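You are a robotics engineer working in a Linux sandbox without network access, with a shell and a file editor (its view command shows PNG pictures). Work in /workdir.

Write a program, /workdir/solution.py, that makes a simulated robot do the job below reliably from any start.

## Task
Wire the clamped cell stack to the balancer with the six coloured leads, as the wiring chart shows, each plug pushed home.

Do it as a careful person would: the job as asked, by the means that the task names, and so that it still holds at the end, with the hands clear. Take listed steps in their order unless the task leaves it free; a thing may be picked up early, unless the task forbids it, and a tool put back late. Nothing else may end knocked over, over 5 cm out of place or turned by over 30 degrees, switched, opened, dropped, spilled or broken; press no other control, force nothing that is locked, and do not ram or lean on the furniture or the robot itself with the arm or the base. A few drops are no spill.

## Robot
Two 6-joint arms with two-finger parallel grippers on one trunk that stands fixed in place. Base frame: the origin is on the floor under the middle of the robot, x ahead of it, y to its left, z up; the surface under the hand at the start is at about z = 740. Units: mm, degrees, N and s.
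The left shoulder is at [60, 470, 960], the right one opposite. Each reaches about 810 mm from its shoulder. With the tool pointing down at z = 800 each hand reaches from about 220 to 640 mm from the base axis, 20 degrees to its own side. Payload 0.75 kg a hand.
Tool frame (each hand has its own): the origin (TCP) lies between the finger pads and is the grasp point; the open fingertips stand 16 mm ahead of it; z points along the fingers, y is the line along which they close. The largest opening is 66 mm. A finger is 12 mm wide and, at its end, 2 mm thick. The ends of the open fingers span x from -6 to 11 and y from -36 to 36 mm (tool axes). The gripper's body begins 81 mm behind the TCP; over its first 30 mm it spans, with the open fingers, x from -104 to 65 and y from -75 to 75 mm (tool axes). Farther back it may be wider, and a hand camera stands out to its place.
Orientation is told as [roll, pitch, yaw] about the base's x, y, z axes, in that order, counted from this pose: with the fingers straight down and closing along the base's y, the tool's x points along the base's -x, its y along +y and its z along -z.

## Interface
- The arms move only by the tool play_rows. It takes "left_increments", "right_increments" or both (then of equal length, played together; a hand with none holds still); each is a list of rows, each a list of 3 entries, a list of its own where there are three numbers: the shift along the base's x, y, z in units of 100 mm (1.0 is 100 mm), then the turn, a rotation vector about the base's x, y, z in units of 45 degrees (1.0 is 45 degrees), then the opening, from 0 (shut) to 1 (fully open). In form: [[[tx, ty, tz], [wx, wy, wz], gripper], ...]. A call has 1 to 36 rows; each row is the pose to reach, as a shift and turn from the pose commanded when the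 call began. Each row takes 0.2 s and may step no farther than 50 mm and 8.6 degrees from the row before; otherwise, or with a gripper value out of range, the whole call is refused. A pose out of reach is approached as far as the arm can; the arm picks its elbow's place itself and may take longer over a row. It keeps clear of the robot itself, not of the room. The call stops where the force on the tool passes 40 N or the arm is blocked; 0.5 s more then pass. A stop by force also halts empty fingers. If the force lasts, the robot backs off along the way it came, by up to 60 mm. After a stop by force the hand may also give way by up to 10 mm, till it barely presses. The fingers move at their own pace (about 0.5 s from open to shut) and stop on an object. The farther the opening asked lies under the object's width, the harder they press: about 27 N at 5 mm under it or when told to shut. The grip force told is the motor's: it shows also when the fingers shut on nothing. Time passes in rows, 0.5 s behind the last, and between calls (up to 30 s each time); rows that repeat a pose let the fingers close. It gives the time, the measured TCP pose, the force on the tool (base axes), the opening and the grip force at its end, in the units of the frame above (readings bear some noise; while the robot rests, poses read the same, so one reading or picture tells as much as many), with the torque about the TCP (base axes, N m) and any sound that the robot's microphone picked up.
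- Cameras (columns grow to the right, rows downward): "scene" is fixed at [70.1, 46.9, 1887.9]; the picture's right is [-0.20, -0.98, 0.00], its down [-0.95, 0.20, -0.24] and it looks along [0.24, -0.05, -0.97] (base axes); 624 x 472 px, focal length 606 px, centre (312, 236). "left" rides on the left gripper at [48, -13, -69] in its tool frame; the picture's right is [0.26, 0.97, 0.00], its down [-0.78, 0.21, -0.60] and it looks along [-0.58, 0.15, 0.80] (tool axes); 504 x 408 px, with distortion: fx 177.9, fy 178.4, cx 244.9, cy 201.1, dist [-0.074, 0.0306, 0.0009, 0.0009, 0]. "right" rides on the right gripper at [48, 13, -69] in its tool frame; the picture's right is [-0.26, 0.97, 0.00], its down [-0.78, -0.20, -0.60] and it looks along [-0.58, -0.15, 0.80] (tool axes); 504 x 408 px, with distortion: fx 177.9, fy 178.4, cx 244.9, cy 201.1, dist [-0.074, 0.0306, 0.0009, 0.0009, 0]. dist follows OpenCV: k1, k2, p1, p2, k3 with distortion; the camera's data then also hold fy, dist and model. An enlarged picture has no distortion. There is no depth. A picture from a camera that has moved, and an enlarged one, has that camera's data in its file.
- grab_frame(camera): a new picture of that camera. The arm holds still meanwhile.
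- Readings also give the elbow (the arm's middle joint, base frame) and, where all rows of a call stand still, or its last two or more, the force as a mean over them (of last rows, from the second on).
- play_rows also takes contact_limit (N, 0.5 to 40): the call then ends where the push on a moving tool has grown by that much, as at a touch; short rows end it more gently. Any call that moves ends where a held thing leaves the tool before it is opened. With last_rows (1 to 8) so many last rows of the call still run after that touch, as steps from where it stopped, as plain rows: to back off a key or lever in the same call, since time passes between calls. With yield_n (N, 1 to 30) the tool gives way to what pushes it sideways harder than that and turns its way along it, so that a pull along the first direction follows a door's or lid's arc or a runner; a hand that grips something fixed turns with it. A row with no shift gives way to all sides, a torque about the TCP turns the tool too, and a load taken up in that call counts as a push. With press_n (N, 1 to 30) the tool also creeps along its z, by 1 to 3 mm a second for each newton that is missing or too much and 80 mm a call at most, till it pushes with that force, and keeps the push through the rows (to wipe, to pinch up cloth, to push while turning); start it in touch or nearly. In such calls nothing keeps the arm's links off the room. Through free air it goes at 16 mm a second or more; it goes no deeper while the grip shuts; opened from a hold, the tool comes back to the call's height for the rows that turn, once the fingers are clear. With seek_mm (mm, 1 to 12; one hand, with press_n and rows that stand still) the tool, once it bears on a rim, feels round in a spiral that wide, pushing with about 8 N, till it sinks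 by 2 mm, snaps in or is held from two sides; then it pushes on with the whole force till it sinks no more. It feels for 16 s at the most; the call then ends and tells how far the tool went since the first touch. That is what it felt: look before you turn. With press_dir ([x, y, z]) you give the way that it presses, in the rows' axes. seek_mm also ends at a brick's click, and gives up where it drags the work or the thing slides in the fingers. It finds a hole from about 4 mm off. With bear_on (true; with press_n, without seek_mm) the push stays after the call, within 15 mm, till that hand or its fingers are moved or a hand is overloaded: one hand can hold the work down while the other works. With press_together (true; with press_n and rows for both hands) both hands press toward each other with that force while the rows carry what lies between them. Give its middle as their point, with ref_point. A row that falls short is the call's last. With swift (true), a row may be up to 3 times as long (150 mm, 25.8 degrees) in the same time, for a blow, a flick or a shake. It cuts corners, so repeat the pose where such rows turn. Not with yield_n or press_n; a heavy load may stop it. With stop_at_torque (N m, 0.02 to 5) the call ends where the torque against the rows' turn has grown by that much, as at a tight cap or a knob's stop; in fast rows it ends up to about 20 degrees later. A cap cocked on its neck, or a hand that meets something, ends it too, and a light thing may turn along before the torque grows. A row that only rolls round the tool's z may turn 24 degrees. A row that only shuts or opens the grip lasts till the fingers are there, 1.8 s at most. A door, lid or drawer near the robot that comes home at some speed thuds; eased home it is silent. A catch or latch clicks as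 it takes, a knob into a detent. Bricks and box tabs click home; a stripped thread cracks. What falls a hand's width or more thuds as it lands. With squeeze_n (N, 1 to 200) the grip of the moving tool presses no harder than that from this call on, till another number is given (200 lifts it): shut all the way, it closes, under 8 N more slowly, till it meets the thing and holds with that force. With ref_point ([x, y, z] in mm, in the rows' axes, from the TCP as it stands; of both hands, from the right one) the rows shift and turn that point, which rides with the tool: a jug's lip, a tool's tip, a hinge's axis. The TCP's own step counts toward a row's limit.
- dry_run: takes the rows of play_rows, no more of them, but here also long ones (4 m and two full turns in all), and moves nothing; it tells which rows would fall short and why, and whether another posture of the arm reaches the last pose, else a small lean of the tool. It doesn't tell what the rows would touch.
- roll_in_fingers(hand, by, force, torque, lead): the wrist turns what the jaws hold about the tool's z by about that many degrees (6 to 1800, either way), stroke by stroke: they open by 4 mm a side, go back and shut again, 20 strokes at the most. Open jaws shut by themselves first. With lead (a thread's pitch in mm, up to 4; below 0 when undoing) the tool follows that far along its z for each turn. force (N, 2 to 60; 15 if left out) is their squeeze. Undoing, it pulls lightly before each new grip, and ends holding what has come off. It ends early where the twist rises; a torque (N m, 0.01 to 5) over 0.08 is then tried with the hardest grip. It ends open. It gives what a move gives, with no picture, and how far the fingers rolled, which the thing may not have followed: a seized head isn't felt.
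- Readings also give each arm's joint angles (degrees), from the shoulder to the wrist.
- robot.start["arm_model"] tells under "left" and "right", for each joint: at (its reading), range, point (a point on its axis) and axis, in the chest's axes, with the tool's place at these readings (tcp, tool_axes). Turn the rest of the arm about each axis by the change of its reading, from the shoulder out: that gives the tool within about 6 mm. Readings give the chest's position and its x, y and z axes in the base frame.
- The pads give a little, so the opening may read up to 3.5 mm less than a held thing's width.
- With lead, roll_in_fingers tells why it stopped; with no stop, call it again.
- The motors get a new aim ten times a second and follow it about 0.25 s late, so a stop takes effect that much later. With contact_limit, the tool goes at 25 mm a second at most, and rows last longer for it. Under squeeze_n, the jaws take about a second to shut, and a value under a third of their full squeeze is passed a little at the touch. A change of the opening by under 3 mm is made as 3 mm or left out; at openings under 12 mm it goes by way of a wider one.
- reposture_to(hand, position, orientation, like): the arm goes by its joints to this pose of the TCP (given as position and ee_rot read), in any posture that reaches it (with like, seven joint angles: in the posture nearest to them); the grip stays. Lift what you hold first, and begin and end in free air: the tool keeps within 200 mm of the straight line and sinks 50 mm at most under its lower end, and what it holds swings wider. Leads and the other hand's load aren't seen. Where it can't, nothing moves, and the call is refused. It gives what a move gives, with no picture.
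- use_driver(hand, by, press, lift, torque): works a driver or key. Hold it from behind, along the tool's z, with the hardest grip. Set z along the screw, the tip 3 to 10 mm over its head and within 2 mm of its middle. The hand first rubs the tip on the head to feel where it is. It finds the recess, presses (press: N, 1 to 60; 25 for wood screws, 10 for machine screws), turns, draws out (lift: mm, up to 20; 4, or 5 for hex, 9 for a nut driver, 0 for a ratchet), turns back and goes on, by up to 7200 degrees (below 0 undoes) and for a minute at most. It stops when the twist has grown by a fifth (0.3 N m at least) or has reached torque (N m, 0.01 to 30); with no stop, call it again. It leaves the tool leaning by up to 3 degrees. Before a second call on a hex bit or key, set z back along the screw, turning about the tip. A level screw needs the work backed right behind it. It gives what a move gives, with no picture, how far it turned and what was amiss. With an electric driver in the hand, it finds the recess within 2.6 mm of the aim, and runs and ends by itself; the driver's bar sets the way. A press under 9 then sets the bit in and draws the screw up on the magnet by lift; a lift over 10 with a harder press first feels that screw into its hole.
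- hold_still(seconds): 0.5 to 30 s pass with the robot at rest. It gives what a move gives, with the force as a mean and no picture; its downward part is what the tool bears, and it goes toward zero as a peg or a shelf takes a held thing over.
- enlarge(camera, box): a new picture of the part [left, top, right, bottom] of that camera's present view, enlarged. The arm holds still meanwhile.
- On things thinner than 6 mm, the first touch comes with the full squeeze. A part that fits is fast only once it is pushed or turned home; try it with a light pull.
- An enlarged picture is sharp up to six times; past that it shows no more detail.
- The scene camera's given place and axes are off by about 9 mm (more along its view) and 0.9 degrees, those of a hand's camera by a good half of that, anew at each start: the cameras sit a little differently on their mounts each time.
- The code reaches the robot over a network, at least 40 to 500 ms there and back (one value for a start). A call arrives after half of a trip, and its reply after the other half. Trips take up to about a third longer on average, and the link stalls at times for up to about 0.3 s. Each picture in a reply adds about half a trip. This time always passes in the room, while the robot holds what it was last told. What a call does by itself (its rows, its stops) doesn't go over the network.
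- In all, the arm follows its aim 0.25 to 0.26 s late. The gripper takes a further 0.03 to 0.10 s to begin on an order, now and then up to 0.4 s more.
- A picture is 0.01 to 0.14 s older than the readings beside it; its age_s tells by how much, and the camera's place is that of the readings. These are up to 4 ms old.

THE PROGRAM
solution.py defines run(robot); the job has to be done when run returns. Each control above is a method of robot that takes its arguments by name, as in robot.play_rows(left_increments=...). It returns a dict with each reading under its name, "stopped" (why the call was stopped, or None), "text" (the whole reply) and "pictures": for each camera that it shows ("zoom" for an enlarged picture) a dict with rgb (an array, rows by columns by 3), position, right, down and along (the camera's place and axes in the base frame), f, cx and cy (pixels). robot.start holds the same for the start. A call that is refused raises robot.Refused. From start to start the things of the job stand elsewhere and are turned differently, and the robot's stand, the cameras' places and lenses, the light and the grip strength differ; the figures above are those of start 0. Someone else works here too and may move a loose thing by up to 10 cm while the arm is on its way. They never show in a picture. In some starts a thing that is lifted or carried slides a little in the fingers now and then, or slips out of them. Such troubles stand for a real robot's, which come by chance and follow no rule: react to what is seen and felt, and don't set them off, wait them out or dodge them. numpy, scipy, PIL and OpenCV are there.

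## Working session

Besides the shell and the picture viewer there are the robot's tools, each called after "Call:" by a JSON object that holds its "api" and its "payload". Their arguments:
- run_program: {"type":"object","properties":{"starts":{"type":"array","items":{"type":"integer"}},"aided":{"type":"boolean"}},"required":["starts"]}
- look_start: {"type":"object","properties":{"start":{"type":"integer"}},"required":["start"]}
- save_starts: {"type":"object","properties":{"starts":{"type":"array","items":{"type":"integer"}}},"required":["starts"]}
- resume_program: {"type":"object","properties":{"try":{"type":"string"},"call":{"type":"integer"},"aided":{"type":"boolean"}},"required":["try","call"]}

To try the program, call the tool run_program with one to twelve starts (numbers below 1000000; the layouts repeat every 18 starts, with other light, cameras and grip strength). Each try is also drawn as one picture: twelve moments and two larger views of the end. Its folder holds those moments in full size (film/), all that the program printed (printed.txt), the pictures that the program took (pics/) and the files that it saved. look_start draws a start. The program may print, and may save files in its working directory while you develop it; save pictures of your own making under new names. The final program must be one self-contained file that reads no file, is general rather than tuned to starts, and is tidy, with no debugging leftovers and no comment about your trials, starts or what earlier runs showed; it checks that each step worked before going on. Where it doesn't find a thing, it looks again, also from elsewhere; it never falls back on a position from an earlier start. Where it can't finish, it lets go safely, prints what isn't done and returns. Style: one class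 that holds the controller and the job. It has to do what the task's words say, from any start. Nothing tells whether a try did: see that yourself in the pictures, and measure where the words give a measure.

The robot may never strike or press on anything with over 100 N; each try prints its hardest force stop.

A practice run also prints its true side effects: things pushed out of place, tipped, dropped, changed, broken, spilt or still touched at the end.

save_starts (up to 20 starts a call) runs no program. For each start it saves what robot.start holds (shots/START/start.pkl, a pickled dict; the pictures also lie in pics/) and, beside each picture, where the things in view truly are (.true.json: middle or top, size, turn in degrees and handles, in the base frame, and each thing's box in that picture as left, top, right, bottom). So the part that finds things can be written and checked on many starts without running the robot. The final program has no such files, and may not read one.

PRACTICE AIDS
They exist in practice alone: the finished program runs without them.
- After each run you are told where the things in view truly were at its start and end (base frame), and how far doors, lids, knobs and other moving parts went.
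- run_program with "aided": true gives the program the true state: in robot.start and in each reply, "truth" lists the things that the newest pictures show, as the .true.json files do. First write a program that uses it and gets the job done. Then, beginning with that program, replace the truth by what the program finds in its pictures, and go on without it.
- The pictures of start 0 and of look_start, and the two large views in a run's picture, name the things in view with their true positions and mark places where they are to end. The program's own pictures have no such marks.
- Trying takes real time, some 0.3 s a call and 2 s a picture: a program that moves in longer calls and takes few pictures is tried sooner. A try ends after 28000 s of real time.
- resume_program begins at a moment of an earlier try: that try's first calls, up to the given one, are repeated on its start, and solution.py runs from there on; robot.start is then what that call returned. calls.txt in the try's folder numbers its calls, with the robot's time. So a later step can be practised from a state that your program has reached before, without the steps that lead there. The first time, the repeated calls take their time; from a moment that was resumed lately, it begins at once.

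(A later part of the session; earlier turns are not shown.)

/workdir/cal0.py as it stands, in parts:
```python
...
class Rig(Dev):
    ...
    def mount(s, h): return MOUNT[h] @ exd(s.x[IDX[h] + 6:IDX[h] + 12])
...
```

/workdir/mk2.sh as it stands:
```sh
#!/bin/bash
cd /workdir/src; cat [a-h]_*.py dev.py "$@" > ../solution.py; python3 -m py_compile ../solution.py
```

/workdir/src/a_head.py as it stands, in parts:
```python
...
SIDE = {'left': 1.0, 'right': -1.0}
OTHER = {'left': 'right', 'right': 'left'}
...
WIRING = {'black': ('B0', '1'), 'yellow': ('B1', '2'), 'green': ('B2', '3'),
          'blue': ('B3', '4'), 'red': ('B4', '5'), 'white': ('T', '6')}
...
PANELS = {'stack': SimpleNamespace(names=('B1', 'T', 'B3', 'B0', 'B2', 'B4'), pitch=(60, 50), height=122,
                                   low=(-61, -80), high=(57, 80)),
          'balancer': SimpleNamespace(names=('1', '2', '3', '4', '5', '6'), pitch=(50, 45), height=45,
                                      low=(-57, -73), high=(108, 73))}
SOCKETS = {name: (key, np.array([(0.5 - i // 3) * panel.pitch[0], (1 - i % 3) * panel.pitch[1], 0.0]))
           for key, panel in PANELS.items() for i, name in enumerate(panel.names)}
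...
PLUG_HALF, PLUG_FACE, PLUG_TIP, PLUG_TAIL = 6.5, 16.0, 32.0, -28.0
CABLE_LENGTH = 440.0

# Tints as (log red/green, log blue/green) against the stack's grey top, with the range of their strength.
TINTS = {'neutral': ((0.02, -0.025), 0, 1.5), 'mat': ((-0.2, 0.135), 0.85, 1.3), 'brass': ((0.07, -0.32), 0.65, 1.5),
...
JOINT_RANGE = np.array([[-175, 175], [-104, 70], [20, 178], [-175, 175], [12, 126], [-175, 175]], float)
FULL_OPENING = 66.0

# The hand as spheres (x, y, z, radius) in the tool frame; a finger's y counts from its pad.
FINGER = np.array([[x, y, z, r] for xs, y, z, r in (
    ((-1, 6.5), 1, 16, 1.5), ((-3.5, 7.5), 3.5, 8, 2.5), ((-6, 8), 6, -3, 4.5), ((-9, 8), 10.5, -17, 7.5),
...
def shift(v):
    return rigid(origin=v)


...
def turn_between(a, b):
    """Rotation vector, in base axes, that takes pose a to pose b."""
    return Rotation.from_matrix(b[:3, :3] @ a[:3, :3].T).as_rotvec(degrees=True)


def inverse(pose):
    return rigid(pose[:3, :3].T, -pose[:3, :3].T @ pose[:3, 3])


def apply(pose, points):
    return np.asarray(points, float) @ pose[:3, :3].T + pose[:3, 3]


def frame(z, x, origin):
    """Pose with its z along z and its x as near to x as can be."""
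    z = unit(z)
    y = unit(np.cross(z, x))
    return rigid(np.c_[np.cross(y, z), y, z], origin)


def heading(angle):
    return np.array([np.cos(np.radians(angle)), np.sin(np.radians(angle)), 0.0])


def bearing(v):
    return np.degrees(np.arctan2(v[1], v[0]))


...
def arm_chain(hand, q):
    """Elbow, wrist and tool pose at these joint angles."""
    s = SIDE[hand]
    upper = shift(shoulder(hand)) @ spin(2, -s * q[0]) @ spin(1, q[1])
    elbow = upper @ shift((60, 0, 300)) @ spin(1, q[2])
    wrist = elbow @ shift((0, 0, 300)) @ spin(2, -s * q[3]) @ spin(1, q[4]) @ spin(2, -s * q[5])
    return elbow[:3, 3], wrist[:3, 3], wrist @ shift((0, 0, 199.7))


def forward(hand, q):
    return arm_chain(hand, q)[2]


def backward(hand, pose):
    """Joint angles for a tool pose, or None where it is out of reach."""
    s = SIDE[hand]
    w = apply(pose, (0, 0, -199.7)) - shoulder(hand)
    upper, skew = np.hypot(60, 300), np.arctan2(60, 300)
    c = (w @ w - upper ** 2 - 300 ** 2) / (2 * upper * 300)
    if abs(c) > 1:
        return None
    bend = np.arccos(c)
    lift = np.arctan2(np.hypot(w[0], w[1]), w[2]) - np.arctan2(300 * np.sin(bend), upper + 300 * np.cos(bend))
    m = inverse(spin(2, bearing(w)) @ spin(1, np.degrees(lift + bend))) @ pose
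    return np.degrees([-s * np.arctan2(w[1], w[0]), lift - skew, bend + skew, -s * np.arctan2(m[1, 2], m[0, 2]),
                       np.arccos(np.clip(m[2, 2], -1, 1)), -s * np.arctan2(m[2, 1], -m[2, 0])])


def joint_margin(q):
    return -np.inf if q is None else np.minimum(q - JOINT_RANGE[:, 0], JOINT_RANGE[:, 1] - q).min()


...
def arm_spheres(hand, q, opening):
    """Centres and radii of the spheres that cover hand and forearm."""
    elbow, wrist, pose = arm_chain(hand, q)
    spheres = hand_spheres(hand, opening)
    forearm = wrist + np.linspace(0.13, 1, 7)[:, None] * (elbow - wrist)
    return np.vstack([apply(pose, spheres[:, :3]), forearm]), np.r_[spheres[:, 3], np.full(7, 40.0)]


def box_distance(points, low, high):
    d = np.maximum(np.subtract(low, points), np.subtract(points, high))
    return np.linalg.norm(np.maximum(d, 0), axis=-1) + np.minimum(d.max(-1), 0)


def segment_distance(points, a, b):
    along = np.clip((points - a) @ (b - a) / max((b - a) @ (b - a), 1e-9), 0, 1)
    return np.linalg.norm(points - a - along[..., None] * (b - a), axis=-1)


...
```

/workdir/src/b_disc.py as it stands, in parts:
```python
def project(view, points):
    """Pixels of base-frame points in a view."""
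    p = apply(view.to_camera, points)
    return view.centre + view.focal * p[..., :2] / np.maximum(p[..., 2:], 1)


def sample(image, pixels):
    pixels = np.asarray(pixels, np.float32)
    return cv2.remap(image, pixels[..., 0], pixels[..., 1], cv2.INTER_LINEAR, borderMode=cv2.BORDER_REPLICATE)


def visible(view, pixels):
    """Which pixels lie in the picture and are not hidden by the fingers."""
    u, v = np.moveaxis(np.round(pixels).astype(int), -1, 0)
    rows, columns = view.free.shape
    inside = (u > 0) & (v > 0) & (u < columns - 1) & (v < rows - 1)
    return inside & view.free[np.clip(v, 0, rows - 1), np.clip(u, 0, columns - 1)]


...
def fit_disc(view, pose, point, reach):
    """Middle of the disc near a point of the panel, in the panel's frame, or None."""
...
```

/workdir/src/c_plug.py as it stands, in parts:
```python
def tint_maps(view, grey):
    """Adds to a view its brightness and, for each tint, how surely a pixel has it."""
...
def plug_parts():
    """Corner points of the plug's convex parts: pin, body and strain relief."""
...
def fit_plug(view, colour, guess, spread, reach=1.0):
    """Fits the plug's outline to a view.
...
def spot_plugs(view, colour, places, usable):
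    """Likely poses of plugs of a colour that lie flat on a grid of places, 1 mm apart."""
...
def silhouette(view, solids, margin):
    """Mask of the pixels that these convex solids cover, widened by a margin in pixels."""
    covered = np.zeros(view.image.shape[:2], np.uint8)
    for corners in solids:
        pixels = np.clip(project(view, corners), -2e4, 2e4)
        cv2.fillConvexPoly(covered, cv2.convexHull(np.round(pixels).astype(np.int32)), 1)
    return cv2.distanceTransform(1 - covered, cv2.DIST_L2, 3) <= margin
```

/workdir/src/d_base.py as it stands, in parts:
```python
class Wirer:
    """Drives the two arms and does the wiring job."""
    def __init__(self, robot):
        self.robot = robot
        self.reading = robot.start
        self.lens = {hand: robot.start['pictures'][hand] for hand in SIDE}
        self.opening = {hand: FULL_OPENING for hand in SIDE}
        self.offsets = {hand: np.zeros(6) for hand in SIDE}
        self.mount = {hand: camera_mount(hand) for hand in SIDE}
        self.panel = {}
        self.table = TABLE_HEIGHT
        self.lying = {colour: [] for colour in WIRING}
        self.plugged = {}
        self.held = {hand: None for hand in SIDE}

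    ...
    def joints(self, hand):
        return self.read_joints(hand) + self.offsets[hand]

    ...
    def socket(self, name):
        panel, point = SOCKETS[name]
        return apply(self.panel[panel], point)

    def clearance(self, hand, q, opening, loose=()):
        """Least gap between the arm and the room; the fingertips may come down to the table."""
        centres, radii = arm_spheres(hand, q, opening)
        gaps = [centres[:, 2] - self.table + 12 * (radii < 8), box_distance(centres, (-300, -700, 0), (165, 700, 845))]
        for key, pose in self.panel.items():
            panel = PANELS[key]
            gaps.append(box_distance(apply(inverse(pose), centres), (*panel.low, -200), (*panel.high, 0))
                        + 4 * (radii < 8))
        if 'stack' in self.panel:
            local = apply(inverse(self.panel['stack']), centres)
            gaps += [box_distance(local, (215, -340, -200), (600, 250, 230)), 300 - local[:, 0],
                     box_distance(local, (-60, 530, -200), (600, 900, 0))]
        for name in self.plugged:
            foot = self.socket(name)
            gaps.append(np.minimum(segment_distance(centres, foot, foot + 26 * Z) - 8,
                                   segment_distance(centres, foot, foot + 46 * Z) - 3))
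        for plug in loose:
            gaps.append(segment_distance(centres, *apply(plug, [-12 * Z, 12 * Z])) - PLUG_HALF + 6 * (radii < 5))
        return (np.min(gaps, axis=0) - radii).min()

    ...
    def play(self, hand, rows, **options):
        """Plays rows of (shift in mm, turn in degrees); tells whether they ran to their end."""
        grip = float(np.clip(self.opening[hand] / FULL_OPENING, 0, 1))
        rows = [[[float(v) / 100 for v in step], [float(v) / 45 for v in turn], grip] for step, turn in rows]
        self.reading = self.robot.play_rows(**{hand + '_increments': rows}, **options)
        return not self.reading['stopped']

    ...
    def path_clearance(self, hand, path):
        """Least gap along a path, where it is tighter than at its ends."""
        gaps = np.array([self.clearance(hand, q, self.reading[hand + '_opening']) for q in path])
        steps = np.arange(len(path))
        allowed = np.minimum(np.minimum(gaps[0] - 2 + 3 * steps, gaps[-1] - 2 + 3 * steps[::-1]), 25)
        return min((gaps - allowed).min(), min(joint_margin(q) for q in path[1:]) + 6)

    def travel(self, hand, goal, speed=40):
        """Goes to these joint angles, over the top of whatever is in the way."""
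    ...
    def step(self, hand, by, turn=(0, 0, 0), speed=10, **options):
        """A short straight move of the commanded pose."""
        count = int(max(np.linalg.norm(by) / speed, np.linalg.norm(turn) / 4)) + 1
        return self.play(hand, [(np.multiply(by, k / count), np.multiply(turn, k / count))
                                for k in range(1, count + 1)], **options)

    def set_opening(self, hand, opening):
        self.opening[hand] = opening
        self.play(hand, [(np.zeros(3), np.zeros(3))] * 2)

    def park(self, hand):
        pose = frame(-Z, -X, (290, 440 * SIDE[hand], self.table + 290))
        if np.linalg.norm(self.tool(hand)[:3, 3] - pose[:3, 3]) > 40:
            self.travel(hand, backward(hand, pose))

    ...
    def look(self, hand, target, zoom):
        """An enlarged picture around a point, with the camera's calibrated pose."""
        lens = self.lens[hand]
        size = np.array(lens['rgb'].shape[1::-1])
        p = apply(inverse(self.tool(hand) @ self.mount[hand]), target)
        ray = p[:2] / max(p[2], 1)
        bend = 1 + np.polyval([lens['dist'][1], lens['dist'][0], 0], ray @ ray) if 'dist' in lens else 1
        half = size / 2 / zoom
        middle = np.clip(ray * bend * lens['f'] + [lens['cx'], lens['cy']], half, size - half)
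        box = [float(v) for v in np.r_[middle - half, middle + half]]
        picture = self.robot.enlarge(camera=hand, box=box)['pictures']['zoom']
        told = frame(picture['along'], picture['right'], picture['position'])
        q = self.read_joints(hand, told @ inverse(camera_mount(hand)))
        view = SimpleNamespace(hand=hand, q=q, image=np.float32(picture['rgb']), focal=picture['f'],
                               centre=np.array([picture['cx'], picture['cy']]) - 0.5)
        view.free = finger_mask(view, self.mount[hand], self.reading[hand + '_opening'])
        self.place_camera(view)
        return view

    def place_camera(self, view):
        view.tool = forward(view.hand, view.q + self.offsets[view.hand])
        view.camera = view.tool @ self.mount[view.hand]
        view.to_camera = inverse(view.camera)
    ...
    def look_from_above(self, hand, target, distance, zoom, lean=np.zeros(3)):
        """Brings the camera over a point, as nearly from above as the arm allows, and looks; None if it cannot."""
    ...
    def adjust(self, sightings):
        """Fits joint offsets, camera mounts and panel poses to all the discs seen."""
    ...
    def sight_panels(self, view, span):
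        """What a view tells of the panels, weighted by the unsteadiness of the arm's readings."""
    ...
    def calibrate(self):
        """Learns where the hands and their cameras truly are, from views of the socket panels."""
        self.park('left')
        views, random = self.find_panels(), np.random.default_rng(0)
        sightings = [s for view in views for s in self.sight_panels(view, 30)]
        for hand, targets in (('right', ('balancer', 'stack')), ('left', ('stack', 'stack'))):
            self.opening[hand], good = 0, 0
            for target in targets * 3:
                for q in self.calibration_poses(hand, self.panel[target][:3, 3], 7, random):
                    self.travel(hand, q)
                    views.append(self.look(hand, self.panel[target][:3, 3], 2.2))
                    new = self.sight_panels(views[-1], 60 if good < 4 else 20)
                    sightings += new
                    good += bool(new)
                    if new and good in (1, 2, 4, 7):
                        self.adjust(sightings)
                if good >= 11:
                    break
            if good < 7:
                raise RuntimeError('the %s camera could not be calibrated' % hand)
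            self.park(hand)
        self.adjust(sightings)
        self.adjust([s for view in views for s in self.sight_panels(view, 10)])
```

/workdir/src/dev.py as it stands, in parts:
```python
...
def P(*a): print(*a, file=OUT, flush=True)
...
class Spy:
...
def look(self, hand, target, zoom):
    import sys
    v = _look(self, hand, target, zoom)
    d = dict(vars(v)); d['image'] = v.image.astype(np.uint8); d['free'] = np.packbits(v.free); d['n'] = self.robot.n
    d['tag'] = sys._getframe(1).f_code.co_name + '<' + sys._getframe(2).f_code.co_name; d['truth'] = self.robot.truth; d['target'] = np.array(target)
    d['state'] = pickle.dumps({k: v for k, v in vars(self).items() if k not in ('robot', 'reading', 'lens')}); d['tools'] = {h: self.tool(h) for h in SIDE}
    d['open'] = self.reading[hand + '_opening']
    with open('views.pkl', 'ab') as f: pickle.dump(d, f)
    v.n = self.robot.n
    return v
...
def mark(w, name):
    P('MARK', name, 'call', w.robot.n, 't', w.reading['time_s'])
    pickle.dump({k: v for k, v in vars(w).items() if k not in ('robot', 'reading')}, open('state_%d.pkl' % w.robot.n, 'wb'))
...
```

```bash
cd /workdir && python3 - <<'E'
s = open('src/d_base.py').read()
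s = s.replace("""        self.panel = {}
""", """        self.grey = {}
        self.panel = {}
""")
s = s.replace('''    def clearance(self, hand, q, opening, loose=()):
        """Least gap between the arm and the room; the fingertips may come down to the table."""
        centres, radii = arm_spheres(hand, q, opening)
''', '''    def clearance(self, hand, q, opening, loose=(), load=None):
        """Least gap between the arm and the room; the fingertips may come down to the table."""
        centres, radii = arm_spheres(hand, q, opening)
        if load:
            centres = np.vstack([centres, apply(forward(hand, q) @ load.pose, [PLUG_TAIL * Z, PLUG_TIP * Z])])
            radii = np.r_[radii, 8, 8]
''')
s = s.replace('''        gaps = np.array([self.clearance(hand, q, self.reading[hand + '_opening']) for q in path])
''', '''        opening = max(self.reading[hand + '_opening'], self.opening[hand])
        other = arm_spheres(OTHER[hand], self.joints(OTHER[hand]), self.reading[OTHER[hand] + '_opening'])
        gaps = np.array([min(self.clearance(hand, q, opening, load=self.held[hand]),
                             spheres_distance(arm_spheres(hand, q, opening), other)) for q in path])
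''')
s = s.replace('''    def set_opening(self''', '''    def settle(self, hand, goal, tolerance=2.0, tries=2):
        """Takes out what the soft joints left of the way to a pose."""
        for _ in range(tries):
            pose = self.tool(hand)
            miss, turn = goal[:3, 3] - pose[:3, 3], turn_between(pose, goal)
            if np.linalg.norm(miss) < tolerance and np.linalg.norm(turn) < tolerance / 2:
                return
            self.step(hand, miss, turn)

    def approach(self, hand, point, goal, axis, stages, tolerance):
        """Brings a point of the hand along an axis to each of these distances from the goal.

        The arm only advances and the wrist corrects sideways, so that the big joints never reverse in their play.
        """
        for count, distance in enumerate(list(stages) + [stages[-1]] * 6):
            pose = self.tool(hand)
            error = goal - apply(pose, point)
            ahead = error @ axis - distance
            miss = error - (error @ axis) * axis
            if count >= len(stages) and np.linalg.norm(miss) < tolerance and ahead < 1:
                return True
            wrist = apply(pose, -WRIST_LENGTH * Z)
            lever = apply(pose, point) - wrist
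            slide = miss - axis * (miss @ lever) / (axis @ lever)
            turn = np.cross(lever, slide) / (lever @ lever)
            advance = axis * max(ahead - slide @ axis, 0) if ahead > 0.7 else 0
            if not self.step(hand, advance + np.cross(turn, pose[:3, 3] - wrist), np.degrees(turn), speed=8):
                return False
        return True

    def set_opening(self''')
s = s.replace('''        self.adjust([s for view in views for s in self.sight_panels(view, 10)])
''', '''        sightings = [s for view in views for s in self.sight_panels(view, 10)]
        self.adjust(sightings)
        top = apply(self.panel['stack'], [[(x, y, 0) for x in range(-40, 40, 4)] for y in range(-60, 60, 4)])
        for hand in SIDE:
            self.grey[hand] = np.median([np.median(sample(view.image, project(view, top)), (0, 1))
                                         for view, key, *_ in sightings if (view.hand, key) == (hand, 'stack')], 0)
''')
s = s.replace('''        self.place_camera(view)
        return view

    def place_camera''', '''        self.place_camera(view)
        if hand in self.grey:
            tint_maps(view, self.grey[hand])
        return view

    def place_camera''')
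open('src/d_base.py', 'w').write(s)
s = open('src/a_head.py').read()
s = s.replace("FULL_OPENING = 66.0\n", "FULL_OPENING = 66.0\nWRIST_LENGTH = 199.7\nHOVER = 60.0\n")
s = s.replace("wrist @ shift((0, 0, 199.7))", "wrist @ shift(WRIST_LENGTH * Z)").replace("apply(pose, (0, 0, -199.7))", "apply(pose, -WRIST_LENGTH * Z)")
s = s.replace('''def box_distance(''', '''def spheres_distance(a, b):
    return (np.linalg.norm(a[0][:, None] - b[0], axis=-1) - a[1][:, None] - b[1]).min()


def box_distance(''')
s = s.rstrip('\n') + '''


def grip_pose(lean, station, sink, facing=1):
    """Tool pose in the frame of a plug whose x is up.

    The fingers point down and lean toward the pin (facing 1) or the cable (-1); their lowest corner is at that
    station along the plug and sink below its axis.
    """
    c, s = np.cos(np.radians(lean)), np.sin(np.radians(lean))
    pose = frame(s * facing * Z - c * X, s * X + c * facing * Z, station * Z - sink * X)
    return pose @ shift((2 if lean >= 0 else -7.5, 0, -17.5))


'''
open('src/a_head.py', 'w').write(s)
s = open('src/c_plug.py').read()
open('src/c_plug.py', 'w').write(s.rstrip('\n') + '\n\n\n')
s = open('src/dev.py').read()
s = s.replace("d = dict(vars(v));", "d = {k: x for k, x in vars(v).items() if k not in ('tint', 'light')};")
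open('src/dev.py', 'w').write(s)
E
cat > src/e_find.py <<'E'
    # ---- finding the plugs ----

    def loose_count(self, colour):
        return (2 - sum(name in self.plugged for name in WIRING[colour])
                - any(load and load.colour == colour for load in self.held.values()))

    def note_plugs(self, view, middle, size):
        """Updates the lying plugs from what a view shows of the table, in a square around middle."""
        boxes = [apply(self.panel[key], list(itertools.product(*zip((*panel.low, -panel.height), (*panel.high, 0)))))
                 for key, panel in PANELS.items()]
        view.free &= ~silhouette(view, boxes, 1)
        x, y = np.mgrid[-size:size + 1, -size:size + 1]
        places = np.stack([x + middle[0], y + middle[1], 0 * x + self.table + PLUG_HALF], -1)
        usable = visible(view, project(view, places))
        for colour in WIRING:
            found = []
            for _, guess in spot_plugs(view, colour, places, usable) if self.loose_count(colour) else ():
                pose, body, pin = fit_plug(view, colour, guess, (4, 3, 5, 1.2, 1.5, 1.5))
                if body > 0.7 and pin > 0.55 and all(apart(pose, plug.pose) > 9 for plug in found):
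                    pose = frame(pose[:3, 2] * [1, 1, 0], Z, pose[:3, 3])
                    found.append(SimpleNamespace(colour=colour, pose=pose, litter=self.litter(view, pose), tries=0))
            for old in self.lying[colour]:
                same = [plug for plug in found if apart(old.pose, plug.pose) < 12]
                around = apply(old.pose, [(0, y, z) for y in (-12, 12) for z in (-20, 0, 35)])
                if same:
                    same[0].tries = old.tries
                elif not (visible(view, project(view, around)).all() and np.abs(around - middle)[:, :2].max() < size):
                    found.append(old)
            self.lying[colour] = found[:self.loose_count(colour)]

    def litter(self, view, pose):
        """Places on the table around a plug, 2 mm apart, where something else lies."""
        places = apply(pose, [(2 - PLUG_HALF, y, z) for y in range(-22, 23, 2) for z in range(-40, 50, 2)])
        pixels = project(view, places)
        scale = view.focal / np.linalg.norm(pose[:3, 3] - view.camera[:3, 3])
        own = silhouette(view, [apply(pose, part) for part in plug_parts()], 2 + scale)
        bare = np.where(own | ~view.free, np.float32(1), view.tint['mat'])
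        return places[sample(bare, pixels[None])[0] < 0.4]

    def search(self, colours, places):
        """Looks at the table from above, place by place, till all loose plugs of these colours are known."""
        for place, lean in places:
            if all(len(self.lying[colour]) >= self.loose_count(colour) for colour in colours):
                return True
            target = np.array([place[0], place[1], self.table])
            hand = 'left' if target[1] > self.panel['stack'][1, 3] else 'right'
            self.park(OTHER[hand])
            view = self.look_from_above(hand, target, 320, 1.9, lean)
            if view:
                self.note_plugs(view, target, 260)
        return all(len(self.lying[colour]) >= self.loose_count(colour) for colour in colours)

    def survey_places(self, side):
        """Places to look at on one side of the table, each with the camera's lean: first plainly, then askew."""
        offsets = {1: ((-70, 300), (-100, 110), (70, 330), (90, 130)),
                   -1: ((-70, -470), (-110, -260), (-130, -60), (70, -470), (110, -130))}[side]
        return [(self.panel['stack'][:2, 3] + offset, np.array(lean))
                for lean in ((0, 0, 0), (-0.4, 0.3 * side, 0)) for offset in offsets]

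E
cat > src/f_take.py <<'E'
    # ---- taking a plug ----

    def reach_cost(self, hand, poses, opening, loose=()):
        """How awkward these tool poses are for the arm; infinite where it cannot or must not take them."""
        cost = 0
        for pose in poses:
            q = backward(hand, pose)
            margin = joint_margin(q)
            gap = self.clearance(hand, q, opening, loose) if margin > 3 else 0
            if gap < 1.5:
                return np.inf
            cost = max(cost, 40 / margin + 12 / gap)
        return cost

    def grasp_cost(self, hand, plug, grip, opening):
        """Cost of a grasp on the table, by the arm's posture and by what lies in the fingers' way."""
        pose = plug.pose @ grip
        others = [other.pose for plugs in self.lying.values() for other in plugs if other is not plug]
        cost = self.reach_cost(hand, (pose, pose @ shift(-HOVER * Z)), opening, others)
        for height, weight in ((3, 2.0), (11, 0.4)):
            x, y, z = apply(inverse(pose), plug.litter.reshape(-1, 3) + height * Z).T
            back = np.maximum(17.5 - z, 0)
            cost += weight * np.sum((z < 19) & (np.abs(y) < opening / 2 + 4) & (x > -4 - 0.4 * back) & (x < 9.5 + 0.2 * back))
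        return cost + 25 * plug.tries

    def grips(self, hand, socket):
        """The ways for a hand to take a plug for a socket, as (cost, purpose, grip, opening)."""
        for lean, station in itertools.product((44, 38, 31), (0, 3, -4)):
            grip = grip_pose(lean, station, 4)
            cost = self.insertion(hand, socket, inverse(grip))[0] + abs(station) / 2
            for opening in (28, 22, 19) if cost < np.inf else ():
                yield cost + 24 / (opening - 16), 'insert', grip, opening
        cost = self.insertion(OTHER[hand], socket, inverse(AIR_GRIP))[0]
        for lean, opening in itertools.product((28, 18, 40), (18, 12)) if cost < np.inf else ():
            yield cost + 25 + abs(lean - 28) / 4 + 30 / (opening - 7), 'pass', grip_pose(lean, 27.5, 4.5, -1), opening
        for lean, station, facing, opening in itertools.product((0, -25, 25, 42), (0, -8, 8), (1, -1), (26, 19)):
            yield (80 + abs(station) / 2 + 24 / (opening - 16), 'move',
                   grip_pose(lean, station - 3 * facing, 4, facing), opening)

    def plan(self, plugs, socket, hands=tuple(SIDE)):
        """The cheapest way to take one of these plugs for a socket, or None."""
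        best = None
        for hand in hands:
            for (cost, purpose, grip, opening), plug in itertools.product(self.grips(hand, socket), plugs):
                if best is None or cost < best.cost:
                    cost += self.grasp_cost(hand, plug, grip, opening)
                    if cost < (best.cost if best else np.inf):
                        best = SimpleNamespace(cost=cost, purpose=purpose, hand=hand, plug=plug, grip=grip, opening=opening)
        return best

    def aim(self, plan, socket):
        """Hovers over the planned plug and plans anew from close by; None if the plug is no longer there."""
        hand, colour = plan.hand, plan.plug.colour
        self.park(OTHER[hand])
        for _ in range(3):
            hover, known = plan.plug.pose @ plan.grip @ shift(-HOVER * Z), plan.plug
            self.opening[hand] = plan.opening
            self.travel(hand, backward(hand, hover))
            self.settle(hand, hover, 4, 1)
            self.note_plugs(self.look(hand, apply(known.pose, 4 * Z), 2), known.pose[:3, 3], 130)
            if any(plug is known for plug in self.lying[colour]):
                self.lying[colour] = [plug for plug in self.lying[colour] if plug is not known]
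            near = [plug for plug in self.lying[colour] if apart(plug.pose, known.pose) < 12]
            plan = self.plan(near[:1], socket, [hand])
            if plan is None:
                return None
            wanted = plan.plug.pose @ plan.grip @ shift(-HOVER * Z)
            if apart(hover, wanted) < 16 and np.linalg.norm(turn_between(hover, wanted)) < 9:
                return plan
        return None

    def close_on(self, hand, pose, width):
        """Goes from hovering to a grasp pose and shuts the fingers; tells whether they met that width."""
        self.settle(hand, pose @ shift(-(HOVER - 12) * Z), 2, 1)
        if self.approach(hand, 14 * Z, apply(pose, 14 * Z), pose[:3, 2], (24, 12, 5, 0), 1.0):
            opening = self.opening[hand]
            self.set_opening(hand, 0)
            if abs(self.reading[hand + '_opening'] - width) < 1.6:
                return True
            self.set_opening(hand, opening)
        self.step(hand, -HOVER * pose[:3, 2], speed=15)
        return False

    def pick(self, plan):
        """Takes the plug from the table and lifts it; tells whether the hand has it."""
        hand, plug = plan.hand, plan.plug
        self.opening[hand] = plan.opening
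        plug.tries += 1
        if not self.close_on(hand, plug.pose @ plan.grip, PIN_WIDTH if plan.purpose == 'pass' else BODY_WIDTH):
            return False
        pose = inverse(self.tool(hand)) @ plug.pose
        self.held[hand] = SimpleNamespace(colour=plug.colour, pose=inverse(plan.grip))
        self.held[hand].pose[[0, 2], 3] = pose[[0, 2], 3]
        self.lying[plug.colour] = [other for other in self.lying[plug.colour] if other is not plug]
        self.step(hand, 70 * Z, speed=12)
        return self.check_hold(hand)

    def check_hold(self, hand, view=None):
        """Sees how the plug sits in the fingers now; tells whether it is still there."""
        load = self.held[hand]
        if self.reading[hand + '_opening'] > 1.2:
            view = view or self.look(hand, apply(self.tool(hand) @ load.pose, 8 * Z), 3)
            for reach in (1, 2.5, 5):
                pose, body, pin = fit_plug(view, load.colour, view.tool @ load.pose, (1.2, 3, 2, 1.5, 0.5, 2), reach)
                if body > 0.55 and pin > 0.55:
                    load.pose = inverse(view.tool) @ pose
                    return True
        else:
            self.held[hand] = None
        return False

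    # ---- passing a plug to the other hand ----

    def meeting(self, giver):
        """Where to hold a plug out to the other hand: its pose there, or None."""
        taker, load, options = OTHER[giver], self.held[giver], []
        anchors = [self.socket(name) + 45 * Z for name in WIRING[load.colour] if name in self.plugged]
        for x, y, z, azimuth, dip in itertools.product((-130, -70, -10), (-60, 0, 60), (250, 290), (60, 90, 120), (0, 0.3)):
            place = np.array([self.panel['stack'][0, 3] + x, y, self.table + z])
            pose = frame(heading(azimuth * SIDE[giver]) - dip * Z, Z, place)
            cost = (self.reach_cost(giver, [pose @ inverse(load.pose) @ shift(d * Z) for d in (0, -HOVER)], 20)
                    + self.reach_cost(taker, [pose @ AIR_GRIP @ shift(d * Z) for d in (0, -HOVER)], 34))
            if cost < np.inf and all(np.linalg.norm(place - anchor) < CABLE_LENGTH - 90 for anchor in anchors):
                options.append((cost + dip + abs(azimuth - 90) / 60, pose))
        return min(options, key=lambda option: option[0])[1] if options else None

    def hand_over(self, giver):
        """The other hand takes the body of the plug that this one holds by the pin; tells whether it has it."""
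        taker, load = OTHER[giver], self.held[giver]
        pose = self.meeting(giver)
        if pose is None:
            return False
        self.travel(giver, backward(giver, pose @ inverse(load.pose)), 30)
        for _ in range(3):
            if not self.check_hold(giver):
                return False
            pose = self.tool(giver) @ load.pose
            hover = pose @ AIR_GRIP @ shift(-HOVER * Z)
            if joint_margin(backward(taker, hover)) < 3:
                return False
            self.opening[taker] = 32
            self.travel(taker, backward(taker, hover))
            view = self.look(taker, pose[:3, 3], 3)
            pose, body, _ = fit_plug(view, load.colour, pose, (2, 2, 5, 2.5, 2.5, 2.5), 1.5)
            if body > 0.6 and self.close_on(taker, pose @ AIR_GRIP, BODY_WIDTH):
                self.held[taker] = SimpleNamespace(colour=load.colour, pose=inverse(AIR_GRIP))
                self.let_go(giver, 20)
                self.park(giver)
                return self.check_hold(taker)
        return False

    def let_go(self, hand, opening):
        """Opens the fingers and draws them back."""
        self.held[hand] = None
        self.set_opening(hand, opening)
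        self.step(hand, -HOVER * self.tool(hand)[:3, 2], speed=12)

E
cat > src/g_insert.py <<'E'
    # ---- inserting ----

    def insertion(self, hand, socket, held):
        """Cost and pose of the best way to stand a plug, held like that, in a socket."""
        foot, best = self.socket(socket), (np.inf, None)
        for azimuth in range(0, 360, 15):
            home = frame(-Z, heading(azimuth), foot + PLUG_FACE * Z)
            tool = home @ inverse(held)
            cost = self.reach_cost(hand, (tool, shift(60 * Z) @ tool), BODY_WIDTH + 8)
            if cost < best[0]:
                eye = apply(tool, self.mount[hand][:3, 3]) + 28 * Z
                tops = [self.socket(name) + height * Z for name in self.plugged for height in (10, 25, 40)]
                hidden = bool(tops) and segment_distance(np.array(tops), eye, foot).min() < 17
                cost += 12 * hidden + abs(backward(hand, tool)[3]) / 15
                if cost < best[0]:
                    best = cost, home
        return best

    def sight_socket(self, view, socket):
        """Where this view shows the socket's mouth; the calibrated place if its disc is hidden."""
        key, point = SOCKETS[socket]
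        panel = self.panel[key]
        for reach in (4, 1.5):
            middle = fit_disc(view, panel, point, reach)
            if middle is None:
                break
            panel = panel @ shift(middle - point)
        return apply(panel, point)

    def thread(self, hand, socket):
        """Sets the held plug's pin into the socket's mouth; tells whether it went in."""
        load, touching = self.held[hand], False
        home = self.insertion(hand, socket, load.pose)[1]
        if home is None:
            return False
        self.travel(hand, backward(hand, shift(60 * Z) @ home @ inverse(load.pose)), 30)
        self.settle(hand, shift(38 * Z) @ home @ inverse(load.pose), 1, 1)
        for _ in range(5):
            view = self.look(hand, (self.socket(socket) + apply(self.tool(hand) @ load.pose, 10 * Z)) / 2, 3)
            if not self.check_hold(hand, view):
                return False
            mouth = self.sight_socket(view, socket)
            if touching:
                tip = apply(view.tool @ load.pose, PLUG_TIP * Z)
                ray = tip - view.camera[:3, 3]
                load.pose = inverse(view.tool) @ shift(ray * (mouth[2] - tip[2]) / ray[2]) @ view.tool @ load.pose
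                self.step(hand, 34 * Z)
            upright = frame(-Z, home[:3, 0], mouth + (PLUG_TIP + 14) * Z)
            self.settle(hand, upright @ inverse(load.pose), 1, 1)
            point = apply(load.pose, PLUG_TIP * Z)
            self.approach(hand, point, mouth, -Z, (9, 5.5, 2.5), 0.6)
            self.step(hand, -13 * Z, speed=3)
            if mouth[2] - apply(self.tool(hand), point)[2] > 4.5:
                return True
            touching = True
        return False

    def press_home(self, hand):
        """Pushes the threaded plug down firmly; tells whether it snapped in."""
        still = [(np.zeros(3), np.zeros(3))]
        self.play(hand, still * 15, press_n=28, press_dir=[0, 0, -1], yield_n=1)
        snapped = 'snap' in self.reading['text']
        self.play(hand, still * 8, press_n=1, press_dir=[0, 0, -1], yield_n=1)
        return snapped

E
python3 - <<'E'
s = open('/workdir/src/a_head.py').read()
s = s.replace("CABLE_LENGTH = 440.0\n", "CABLE_LENGTH = 440.0\nBODY_WIDTH, PIN_WIDTH = 12.0, 3.0\n")
s = s.replace('''def inverse(pose):''', '''def apart(a, b):
    return np.linalg.norm(a[:3, 3] - b[:3, 3])


def inverse(pose):''')
s = s.rstrip('\n') + '''


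AIR_GRIP = grip_pose(47, -2, 6)


'''
open('/workdir/src/a_head.py', 'w').write(s)
E
cat > src/x2.py <<'E'
def run(robot):
    w = Wirer(Spy(robot))
    w.calibrate()
    P({k: (v[:3, 3], bearing(v[:3, 0])) for k, v in w.panel.items()}, w.table, w.offsets, w.grey)
    mark(w, 'cal')
    for side, cs in ((1, ('black', 'white', 'green')), (-1, ('blue', 'red', 'yellow'))):
        P('search', w.search(cs, w.survey_places(side)), w.robot.n)
    w.park('right')
    mark(w, 'survey')
    for c, plugs in w.lying.items():
        for p in plugs:
            for s in WIRING[c]:
                t0 = time.time(); pl = w.plan([p], s)
                P(c, p.pose[:3, 3] - w.panel['stack'][:3, 3], round(bearing(p.pose[:3, 2])), len(p.litter), s, pl and (round(pl.cost), pl.purpose, pl.hand, pl.opening, round(np.degrees(np.arccos(-pl.grip[0, 2])))), round(time.time() - t0, 1))
E
./mk2.sh x2.py && echo ok
```

```text
ok
```

Call:
{"api": "run_program", "payload": {"starts": [0,1,2,3,4,5,6,25], "aided": true}}

```text
start 0: the program ran to its end; ended at 99 s after 71 calls; force stops 0; side effects: none; picture: runs/019_start0/film.png
truly, at the start (base frame, mm): green lead middle [522.0, 424.0, 743.0]; green plug middle [378.0, 419.0, 746.0], turned -80.0 degrees; green plug middle [386.0, 376.0, 746.0], turned -80.0 degrees; white lead middle [504.0, 276.0, 745.0]; white plug middle [356.0, 283.0, 747.0], turned -84.0 degrees; white plug middle [369.0, 237.0, 746.0], turned -89.0 degrees; black lead middle [418.0, 254.0, 743.0]; black plug middle [278.0, 219.0, 746.0], turned -68.0 degrees; black plug middle [294.0, 179.0, 746.0], turned -71.0 degrees; blue lead middle [388.0, -277.0, 752.0]; blue plug middle [283.0, -229.0, 746.0], turned -79.0 degrees; blue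 plug middle [291.0, -273.0, 746.0], turned -80.0 degrees; red lead middle [560.0, -422.0, 743.0]; red plug middle [430.0, -359.0, 746.0], turned -107.0 degrees; red plug middle [417.0, -401.0, 746.0], turned -107.0 degrees; yellow lead middle [427.0, -349.0, 745.0]
truly, at the end (base frame, mm): green lead middle [522.0, 424.0, 743.0]; green plug middle [378.0, 419.0, 746.0], turned -80.0 degrees; green plug middle [386.0, 376.0, 746.0], turned -80.0 degrees; white lead middle [504.0, 276.0, 745.0]; white plug middle [356.0, 283.0, 747.0], turned -84.0 degrees; white plug middle [369.0, 237.0, 746.0], turned -89.0 degrees; black lead middle [418.0, 254.0, 743.0]; black plug middle [278.0, 219.0, 746.0], turned -68.0 degrees; black plug middle [294.0, 179.0, 746.0], turned -71.0 degrees; blue lead middle [388.0, -277.0, 752.0]; blue plug middle [283.0, -229.0, 746.0], turned -79.0 degrees; blue plug middle [291.0, -273.0, 746.0], turned -80.0 degrees; red lead middle [560.0, -422.0, 743.0]; red plug middle [430.0, -359.0, 746.0], turned -107.0 degrees; red plug middle [417.0, -401.0, 746.0], turned -107.0 degrees; yellow lead middle [427.0, -349.0, 745.0]

start 1: the program ran to its end; ended at 116 s after 73 calls; force stops 0; side effects: none; picture: runs/019_start1/film.png
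truly, at the start (base frame, mm): green lead middle [618.0, 432.0, 743.0]; green plug middle [479.0, 390.0, 746.0], turned -64.0 degrees; green plug middle [498.0, 351.0, 746.0], turned -64.0 degrees; white lead middle [492.0, 258.0, 743.0]; white plug middle [349.0, 278.0, 746.0], turned -89.0 degrees; white plug middle [349.0, 234.0, 746.0], turned -89.0 degrees; black lead middle [499.0, 154.0, 743.0]; black plug middle [384.0, 147.0, 746.0], turned -107.0 degrees; black plug middle [370.0, 105.0, 746.0], turned -107.0 degrees; blue lead middle [641.0, -268.0, 743.0]; blue plug middle [494.0, -253.0, 746.0], turned -79.0 degrees; blue plug middle [503.0, -296.0, 746.0], turned -79.0 degrees; red lead middle [493.0, -325.0, 745.0]; red plug middle [374.0, -241.0, 746.0], turned -94.0 degrees; red plug middle [371.0, -284.0, 746.0], turned -94.0 degrees; yellow lead middle [493.0, -305.0, 743.0]
truly, at the end (base frame, mm): green lead middle [618.0, 432.0, 743.0]; green plug middle [479.0, 390.0, 746.0], turned -64.0 degrees; green plug middle [498.0, 351.0, 746.0], turned -64.0 degrees; white lead middle [492.0, 258.0, 743.0]; white plug middle [349.0, 278.0, 746.0], turned -89.0 degrees; white plug middle [349.0, 234.0, 746.0], turned -89.0 degrees; black lead middle [499.0, 154.0, 743.0]; black plug middle [384.0, 147.0, 746.0], turned -107.0 degrees; black plug middle [370.0, 105.0, 746.0], turned -107.0 degrees; blue lead middle [641.0, -268.0, 743.0]; blue plug middle [494.0, -253.0, 746.0], turned -79.0 degrees; blue plug middle [503.0, -296.0, 746.0], turned -79.0 degrees; red lead middle [493.0, -325.0, 745.0]; red plug middle [374.0, -241.0, 746.0], turned -94.0 degrees; red plug middle [371.0, -284.0, 746.0], turned -94.0 degrees; yellow lead middle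 [493.0, -305.0, 743.0]

start 2: the program ran to its end; ended at 103 s after 71 calls; force stops 0; side effects: none; picture: runs/019_start2/film.png
truly, at the start (base frame, mm): green lead middle [612.0, 274.0, 744.0]; green plug middle [474.0, 315.0, 747.0], turned -98.0 degrees; green plug middle [467.0, 271.0, 747.0], turned -98.0 degrees; white lead middle [463.0, 261.0, 743.0]; white plug middle [323.0, 223.0, 746.0], turned -66.0 degrees; white plug middle [341.0, 183.0, 746.0], turned -66.0 degrees; black lead middle [552.0, 93.0, 743.0]; black plug middle [423.0, 158.0, 746.0], turned -108.0 degrees; black plug middle [410.0, 116.0, 746.0], turned -108.0 degrees; blue lead middle [621.0, -353.0, 743.0]; blue plug middle [470.0, -335.0, 746.0], turned -87.0 degrees; blue plug middle [485.0, -384.0, 746.0], turned -91.0 degrees; red lead middle [478.0, -387.0, 743.0]; red plug middle [333.0, -393.0, 746.0], turned -79.0 degrees; red plug middle [342.0, -436.0, 746.0], turned -79.0 degrees; yellow lead middle [602.0, -473.0, 743.0]
truly, at the end (base frame, mm): green lead middle [612.0, 274.0, 744.0]; green plug middle [474.0, 315.0, 747.0], turned -98.0 degrees; green plug middle [467.0, 271.0, 747.0], turned -98.0 degrees; white lead middle [463.0, 261.0, 743.0]; white plug middle [323.0, 223.0, 746.0], turned -66.0 degrees; white plug middle [341.0, 183.0, 746.0], turned -66.0 degrees; black lead middle [552.0, 93.0, 743.0]; black plug middle [423.0, 158.0, 746.0], turned -108.0 degrees; black plug middle [410.0, 116.0, 746.0], turned -108.0 degrees; blue lead middle [621.0, -353.0, 743.0]; blue plug middle [470.0, -335.0, 746.0], turned -87.0 degrees; blue plug middle [485.0, -384.0, 746.0], turned -91.0 degrees; red lead middle [478.0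, -387.0, 743.0]; red plug middle [333.0, -393.0, 746.0], turned -79.0 degrees; red plug middle [342.0, -436.0, 746.0], turned -79.0 degrees; yellow lead middle [602.0, -473.0, 743.0]

start 3: the program ran to its end; ended at 97 s after 71 calls; force stops 0; side effects: none; picture: runs/019_start3/film.png
truly, at the start (base frame, mm): green lead middle [455.0, 419.0, 743.0]; green plug middle [312.0, 440.0, 746.0], turned -90.0 degrees; green plug middle [312.0, 396.0, 746.0], turned -90.0 degrees; white lead middle [550.0, 364.0, 743.0]; white plug middle [415.0, 312.0, 746.0], turned -60.0 degrees; white plug middle [437.0, 273.0, 746.0], turned -60.0 degrees; black lead middle [453.0, 209.0, 743.0]; black plug middle [323.0, 204.0, 746.0], turned -97.0 degrees; black plug middle [318.0, 161.0, 746.0], turned -97.0 degrees; blue lead middle [522.0, -249.0, 743.0]; blue plug middle [379.0, -225.0, 746.0], turned -91.0 degrees; blue plug middle [378.0, -269.0, 746.0], turned -91.0 degrees; red lead middle [508.0, -346.0, 743.0]; red plug middle [368.0, -310.0, 746.0], turned -96.0 degrees; red plug middle [364.0, -354.0, 746.0], turned -96.0 degrees; yellow lead middle [449.0, -452.0, 743.0]
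truly, at the end (base frame, mm): green lead middle [455.0, 419.0, 743.0]; green plug middle [312.0, 440.0, 746.0], turned -90.0 degrees; green plug middle [312.0, 396.0, 746.0], turned -90.0 degrees; white lead middle [550.0, 364.0, 743.0]; white plug middle [415.0, 312.0, 746.0], turned -60.0 degrees; white plug middle [437.0, 273.0, 746.0], turned -60.0 degrees; black lead middle [453.0, 209.0, 743.0]; black plug middle [323.0, 204.0, 746.0], turned -97.0 degrees; black plug middle [318.0, 161.0, 746.0], turned -97.0 degrees; blue lead middle [522.0, -249.0, 743.0]; blue plug middle [379.0, -225.0, 746.0], turned -91.0 degrees; blue plug middle [378.0, -269.0, 746.0], turned -91.0 degrees; red lead middle [508.0, -346.0, 743.0]; red plug middle [368.0, -310.0, 746.0], turned -96.0 degrees; red plug middle [364.0, -354.0, 746.0], turned -96.0 degrees; yellow lead middle [449.0, -452.0, 743.0]

start 4: the program ran to its end; ended at 118 s after 77 calls; force stops 0; side effects: none; picture: runs/019_start4/film.png
truly, at the start (base frame, mm): green lead middle [624.0, 443.0, 743.0]; green plug middle [483.0, 408.0, 746.0], turned -67.0 degrees; green plug middle [500.0, 367.0, 746.0], turned -67.0 degrees; white lead middle [534.0, 311.0, 743.0]; white plug middle [395.0, 352.0, 746.0], turned -98.0 degrees; white plug middle [389.0, 309.0, 746.0], turned -98.0 degrees; black lead middle [473.0, 213.0, 743.0]; black plug middle [354.0, 168.0, 746.0], turned -81.0 degrees; black plug middle [361.0, 124.0, 746.0], turned -81.0 degrees; blue lead middle [629.0, -244.0, 743.0]; blue plug middle [484.0, -240.0, 746.0], turned -83.0 degrees; blue plug middle [490.0, -284.0, 746.0], turned -83.0 degrees; red lead middle [520.0, -344.0, 743.0]; red plug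 middle [385.0, -290.0, 746.0], turned -102.0 degrees; red plug middle [376.0, -332.0, 746.0], turned -102.0 degrees; yellow lead middle [640.0, -344.0, 744.0]
truly, at the end (base frame, mm): green lead middle [624.0, 443.0, 743.0]; green plug middle [483.0, 408.0, 746.0], turned -67.0 degrees; green plug middle [500.0, 367.0, 746.0], turned -67.0 degrees; white lead middle [534.0, 311.0, 743.0]; white plug middle [395.0, 352.0, 746.0], turned -98.0 degrees; white plug middle [389.0, 309.0, 746.0], turned -98.0 degrees; black lead middle [473.0, 213.0, 743.0]; black plug middle [354.0, 168.0, 746.0], turned -81.0 degrees; black plug middle [361.0, 124.0, 746.0], turned -81.0 degrees; blue lead middle [629.0, -244.0, 743.0]; blue plug middle [484.0, -240.0, 746.0], turned -83.0 degrees; blue plug middle [490.0, -284.0, 746.0], turned -83.0 degrees; red lead middle [520.0, -344.0, 743.0]; red plug middle [385.0, -290.0, 746.0], turned -102.0 degrees; red plug middle [376.0, -332.0, 746.0], turned -102.0 degrees; yellow lead middle [640.0, -344.0, 744.0]

start 5: the program ran to its end; ended at 133 s after 70 calls; force stops 0; side effects: none; picture: runs/019_start5/film.png
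truly, at the start (base frame, mm): green lead middle [563.0, 314.0, 743.0]; green plug middle [415.0, 337.0, 746.0], turned -93.0 degrees; green plug middle [427.0, 293.0, 746.0], turned -91.0 degrees; white lead middle [438.0, 279.0, 743.0]; white plug middle [294.0, 271.0, 746.0], turned -75.0 degrees; white plug middle [305.0, 229.0, 746.0], turned -75.0 degrees; black lead middle [555.0, 221.0, 743.0]; black plug middle [417.0, 215.0, 746.0], turned -74.0 degrees; black plug middle [415.0, 169.0, 746.0], turned -72.0 degrees; blue lead middle [519.0, -265.0, 744.0]; blue plug middle [372.0, -267.0, 746.0], turned -58.0 degrees; blue plug middle [395.0, -305.0, 746.0], turned -59.0 degrees; red lead middle [416.0, -310.0, 743.0]; red plug middle [272.0, -323.0, 746.0], turned -76.0 degrees; red plug middle [282.0, -366.0, 746.0], turned -76.0 degrees; yellow lead middle [550.0, -450.0, 743.0]
truly, at the end (base frame, mm): green lead middle [563.0, 314.0, 743.0]; green plug middle [415.0, 337.0, 746.0], turned -93.0 degrees; green plug middle [427.0, 293.0, 746.0], turned -91.0 degrees; white lead middle [438.0, 279.0, 743.0]; white plug middle [294.0, 271.0, 746.0], turned -75.0 degrees; white plug middle [305.0, 229.0, 746.0], turned -75.0 degrees; black lead middle [555.0, 221.0, 743.0]; black plug middle [417.0, 215.0, 746.0], turned -74.0 degrees; black plug middle [415.0, 169.0, 746.0], turned -72.0 degrees; blue lead middle [519.0, -265.0, 744.0]; blue plug middle [372.0, -267.0, 746.0], turned -58.0 degrees; blue plug middle [395.0, -305.0, 746.0], turned -59.0 degrees; red lead middle [416.0, -310.0, 743.0]; red plug middle [272.0, -323.0, 746.0], turned -76.0 degrees; red plug middle [282.0, -366.0, 746.0], turned -76.0 degrees; yellow lead middle [550.0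, -450.0, 743.0]

start 6: the program ran to its end; ended at 139 s after 73 calls; force stops 0; side effects: none; picture: runs/019_start6/film.png
truly, at the start (base frame, mm): green lead middle [497.0, 331.0, 743.0]; green plug middle [352.0, 336.0, 746.0], turned -83.0 degrees; green plug middle [357.0, 293.0, 746.0], turned -83.0 degrees; white lead middle [612.0, 215.0, 743.0]; white plug middle [469.0, 234.0, 746.0], turned -89.0 degrees; white plug middle [470.0, 190.0, 746.0], turned -89.0 degrees; black lead middle [494.0, 100.0, 743.0]; black plug middle [360.0, 122.0, 746.0], turned -106.0 degrees; black plug middle [348.0, 80.0, 746.0], turned -106.0 degrees; blue lead middle [487.0, -322.0, 744.0]; blue plug middle [366.0, -265.0, 746.0], turned -62.0 degrees; blue plug middle [386.0, -305.0, 746.0], turned -64.0 degrees; red lead middle [514.0, -357.0, 743.0]; red plug middle [369.0, -360.0, 746.0], turned -80.0 degrees; red plug middle [377.0, -404.0, 746.0], turned -80.0 degrees; yellow lead middle [555.0, -478.0, 743.0]
truly, at the end (base frame, mm): green lead middle [497.0, 331.0, 743.0]; green plug middle [352.0, 336.0, 746.0], turned -83.0 degrees; green plug middle [357.0, 293.0, 746.0], turned -83.0 degrees; white lead middle [612.0, 215.0, 743.0]; white plug middle [469.0, 234.0, 746.0], turned -89.0 degrees; white plug middle [470.0, 190.0, 746.0], turned -89.0 degrees; black lead middle [494.0, 100.0, 743.0]; black plug middle [360.0, 122.0, 746.0], turned -106.0 degrees; black plug middle [348.0, 80.0, 746.0], turned -106.0 degrees; blue lead middle [487.0, -322.0, 744.0]; blue plug middle [366.0, -265.0, 746.0], turned -62.0 degrees; blue plug middle [386.0, -305.0, 746.0], turned -64.0 degrees; red lead middle [514.0, -357.0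, 743.0]; red plug middle [369.0, -360.0, 746.0], turned -80.0 degrees; red plug middle [377.0, -404.0, 746.0], turned -80.0 degrees; yellow lead middle [555.0, -478.0, 743.0]

start 25: the program ran to its end; ended at 118 s after 75 calls; force stops 0; side effects: none; picture: runs/019_start25/film.png
truly, at the start (base frame, mm): green lead middle [536.0, 266.0, 743.0]; green plug middle [397.0, 303.0, 746.0], turned -97.0 degrees; green plug middle [390.0, 259.0, 746.0], turned -93.0 degrees; white lead middle [550.0, 211.0, 744.0]; white plug middle [401.0, 199.0, 746.0], turned -83.0 degrees; white plug middle [421.0, 157.0, 746.0], turned -74.0 degrees; black lead middle [516.0, 78.0, 743.0]; black plug middle [376.0, 112.0, 746.0], turned -95.0 degrees; black plug middle [372.0, 69.0, 746.0], turned -95.0 degrees; blue lead middle [501.0, -371.0, 743.0]; blue plug middle [356.0, -376.0, 746.0], turned -79.0 degrees; blue plug middle [364.0, -419.0, 746.0], turned -79.0 degrees; red lead middle [396.0, -481.0, 743.0]; red plug middle [261.0, -439.0, 746.0], turned -105.0 degrees; red plug middle [249.0, -481.0, 746.0], turned -105.0 degrees; yellow lead middle [574.0, -565.0, 743.0]
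truly, at the end (base frame, mm): green lead middle [536.0, 266.0, 743.0]; green plug middle [397.0, 303.0, 746.0], turned -97.0 degrees; green plug middle [390.0, 259.0, 746.0], turned -93.0 degrees; white lead middle [550.0, 211.0, 744.0]; white plug middle [401.0, 199.0, 746.0], turned -83.0 degrees; white plug middle [421.0, 157.0, 746.0], turned -74.0 degrees; black lead middle [516.0, 78.0, 743.0]; black plug middle [376.0, 112.0, 746.0], turned -95.0 degrees; black plug middle [372.0, 69.0, 746.0], turned -95.0 degrees; blue lead middle [501.0, -371.0, 743.0]; blue plug middle [356.0, -376.0, 746.0], turned -79.0 degrees; blue plug middle [364.0, -419.0, 746.0], turned -79.0 degrees; red lead middle [396.0, -481.0, 743.0]; red plug middle [261.0, -439.0, 746.0], turned -105.0 degrees; red plug middle [249.0, -481.0, 746.0], turned -105.0 degrees; yellow lead middle [574.0, -565.0, 743.0]
```

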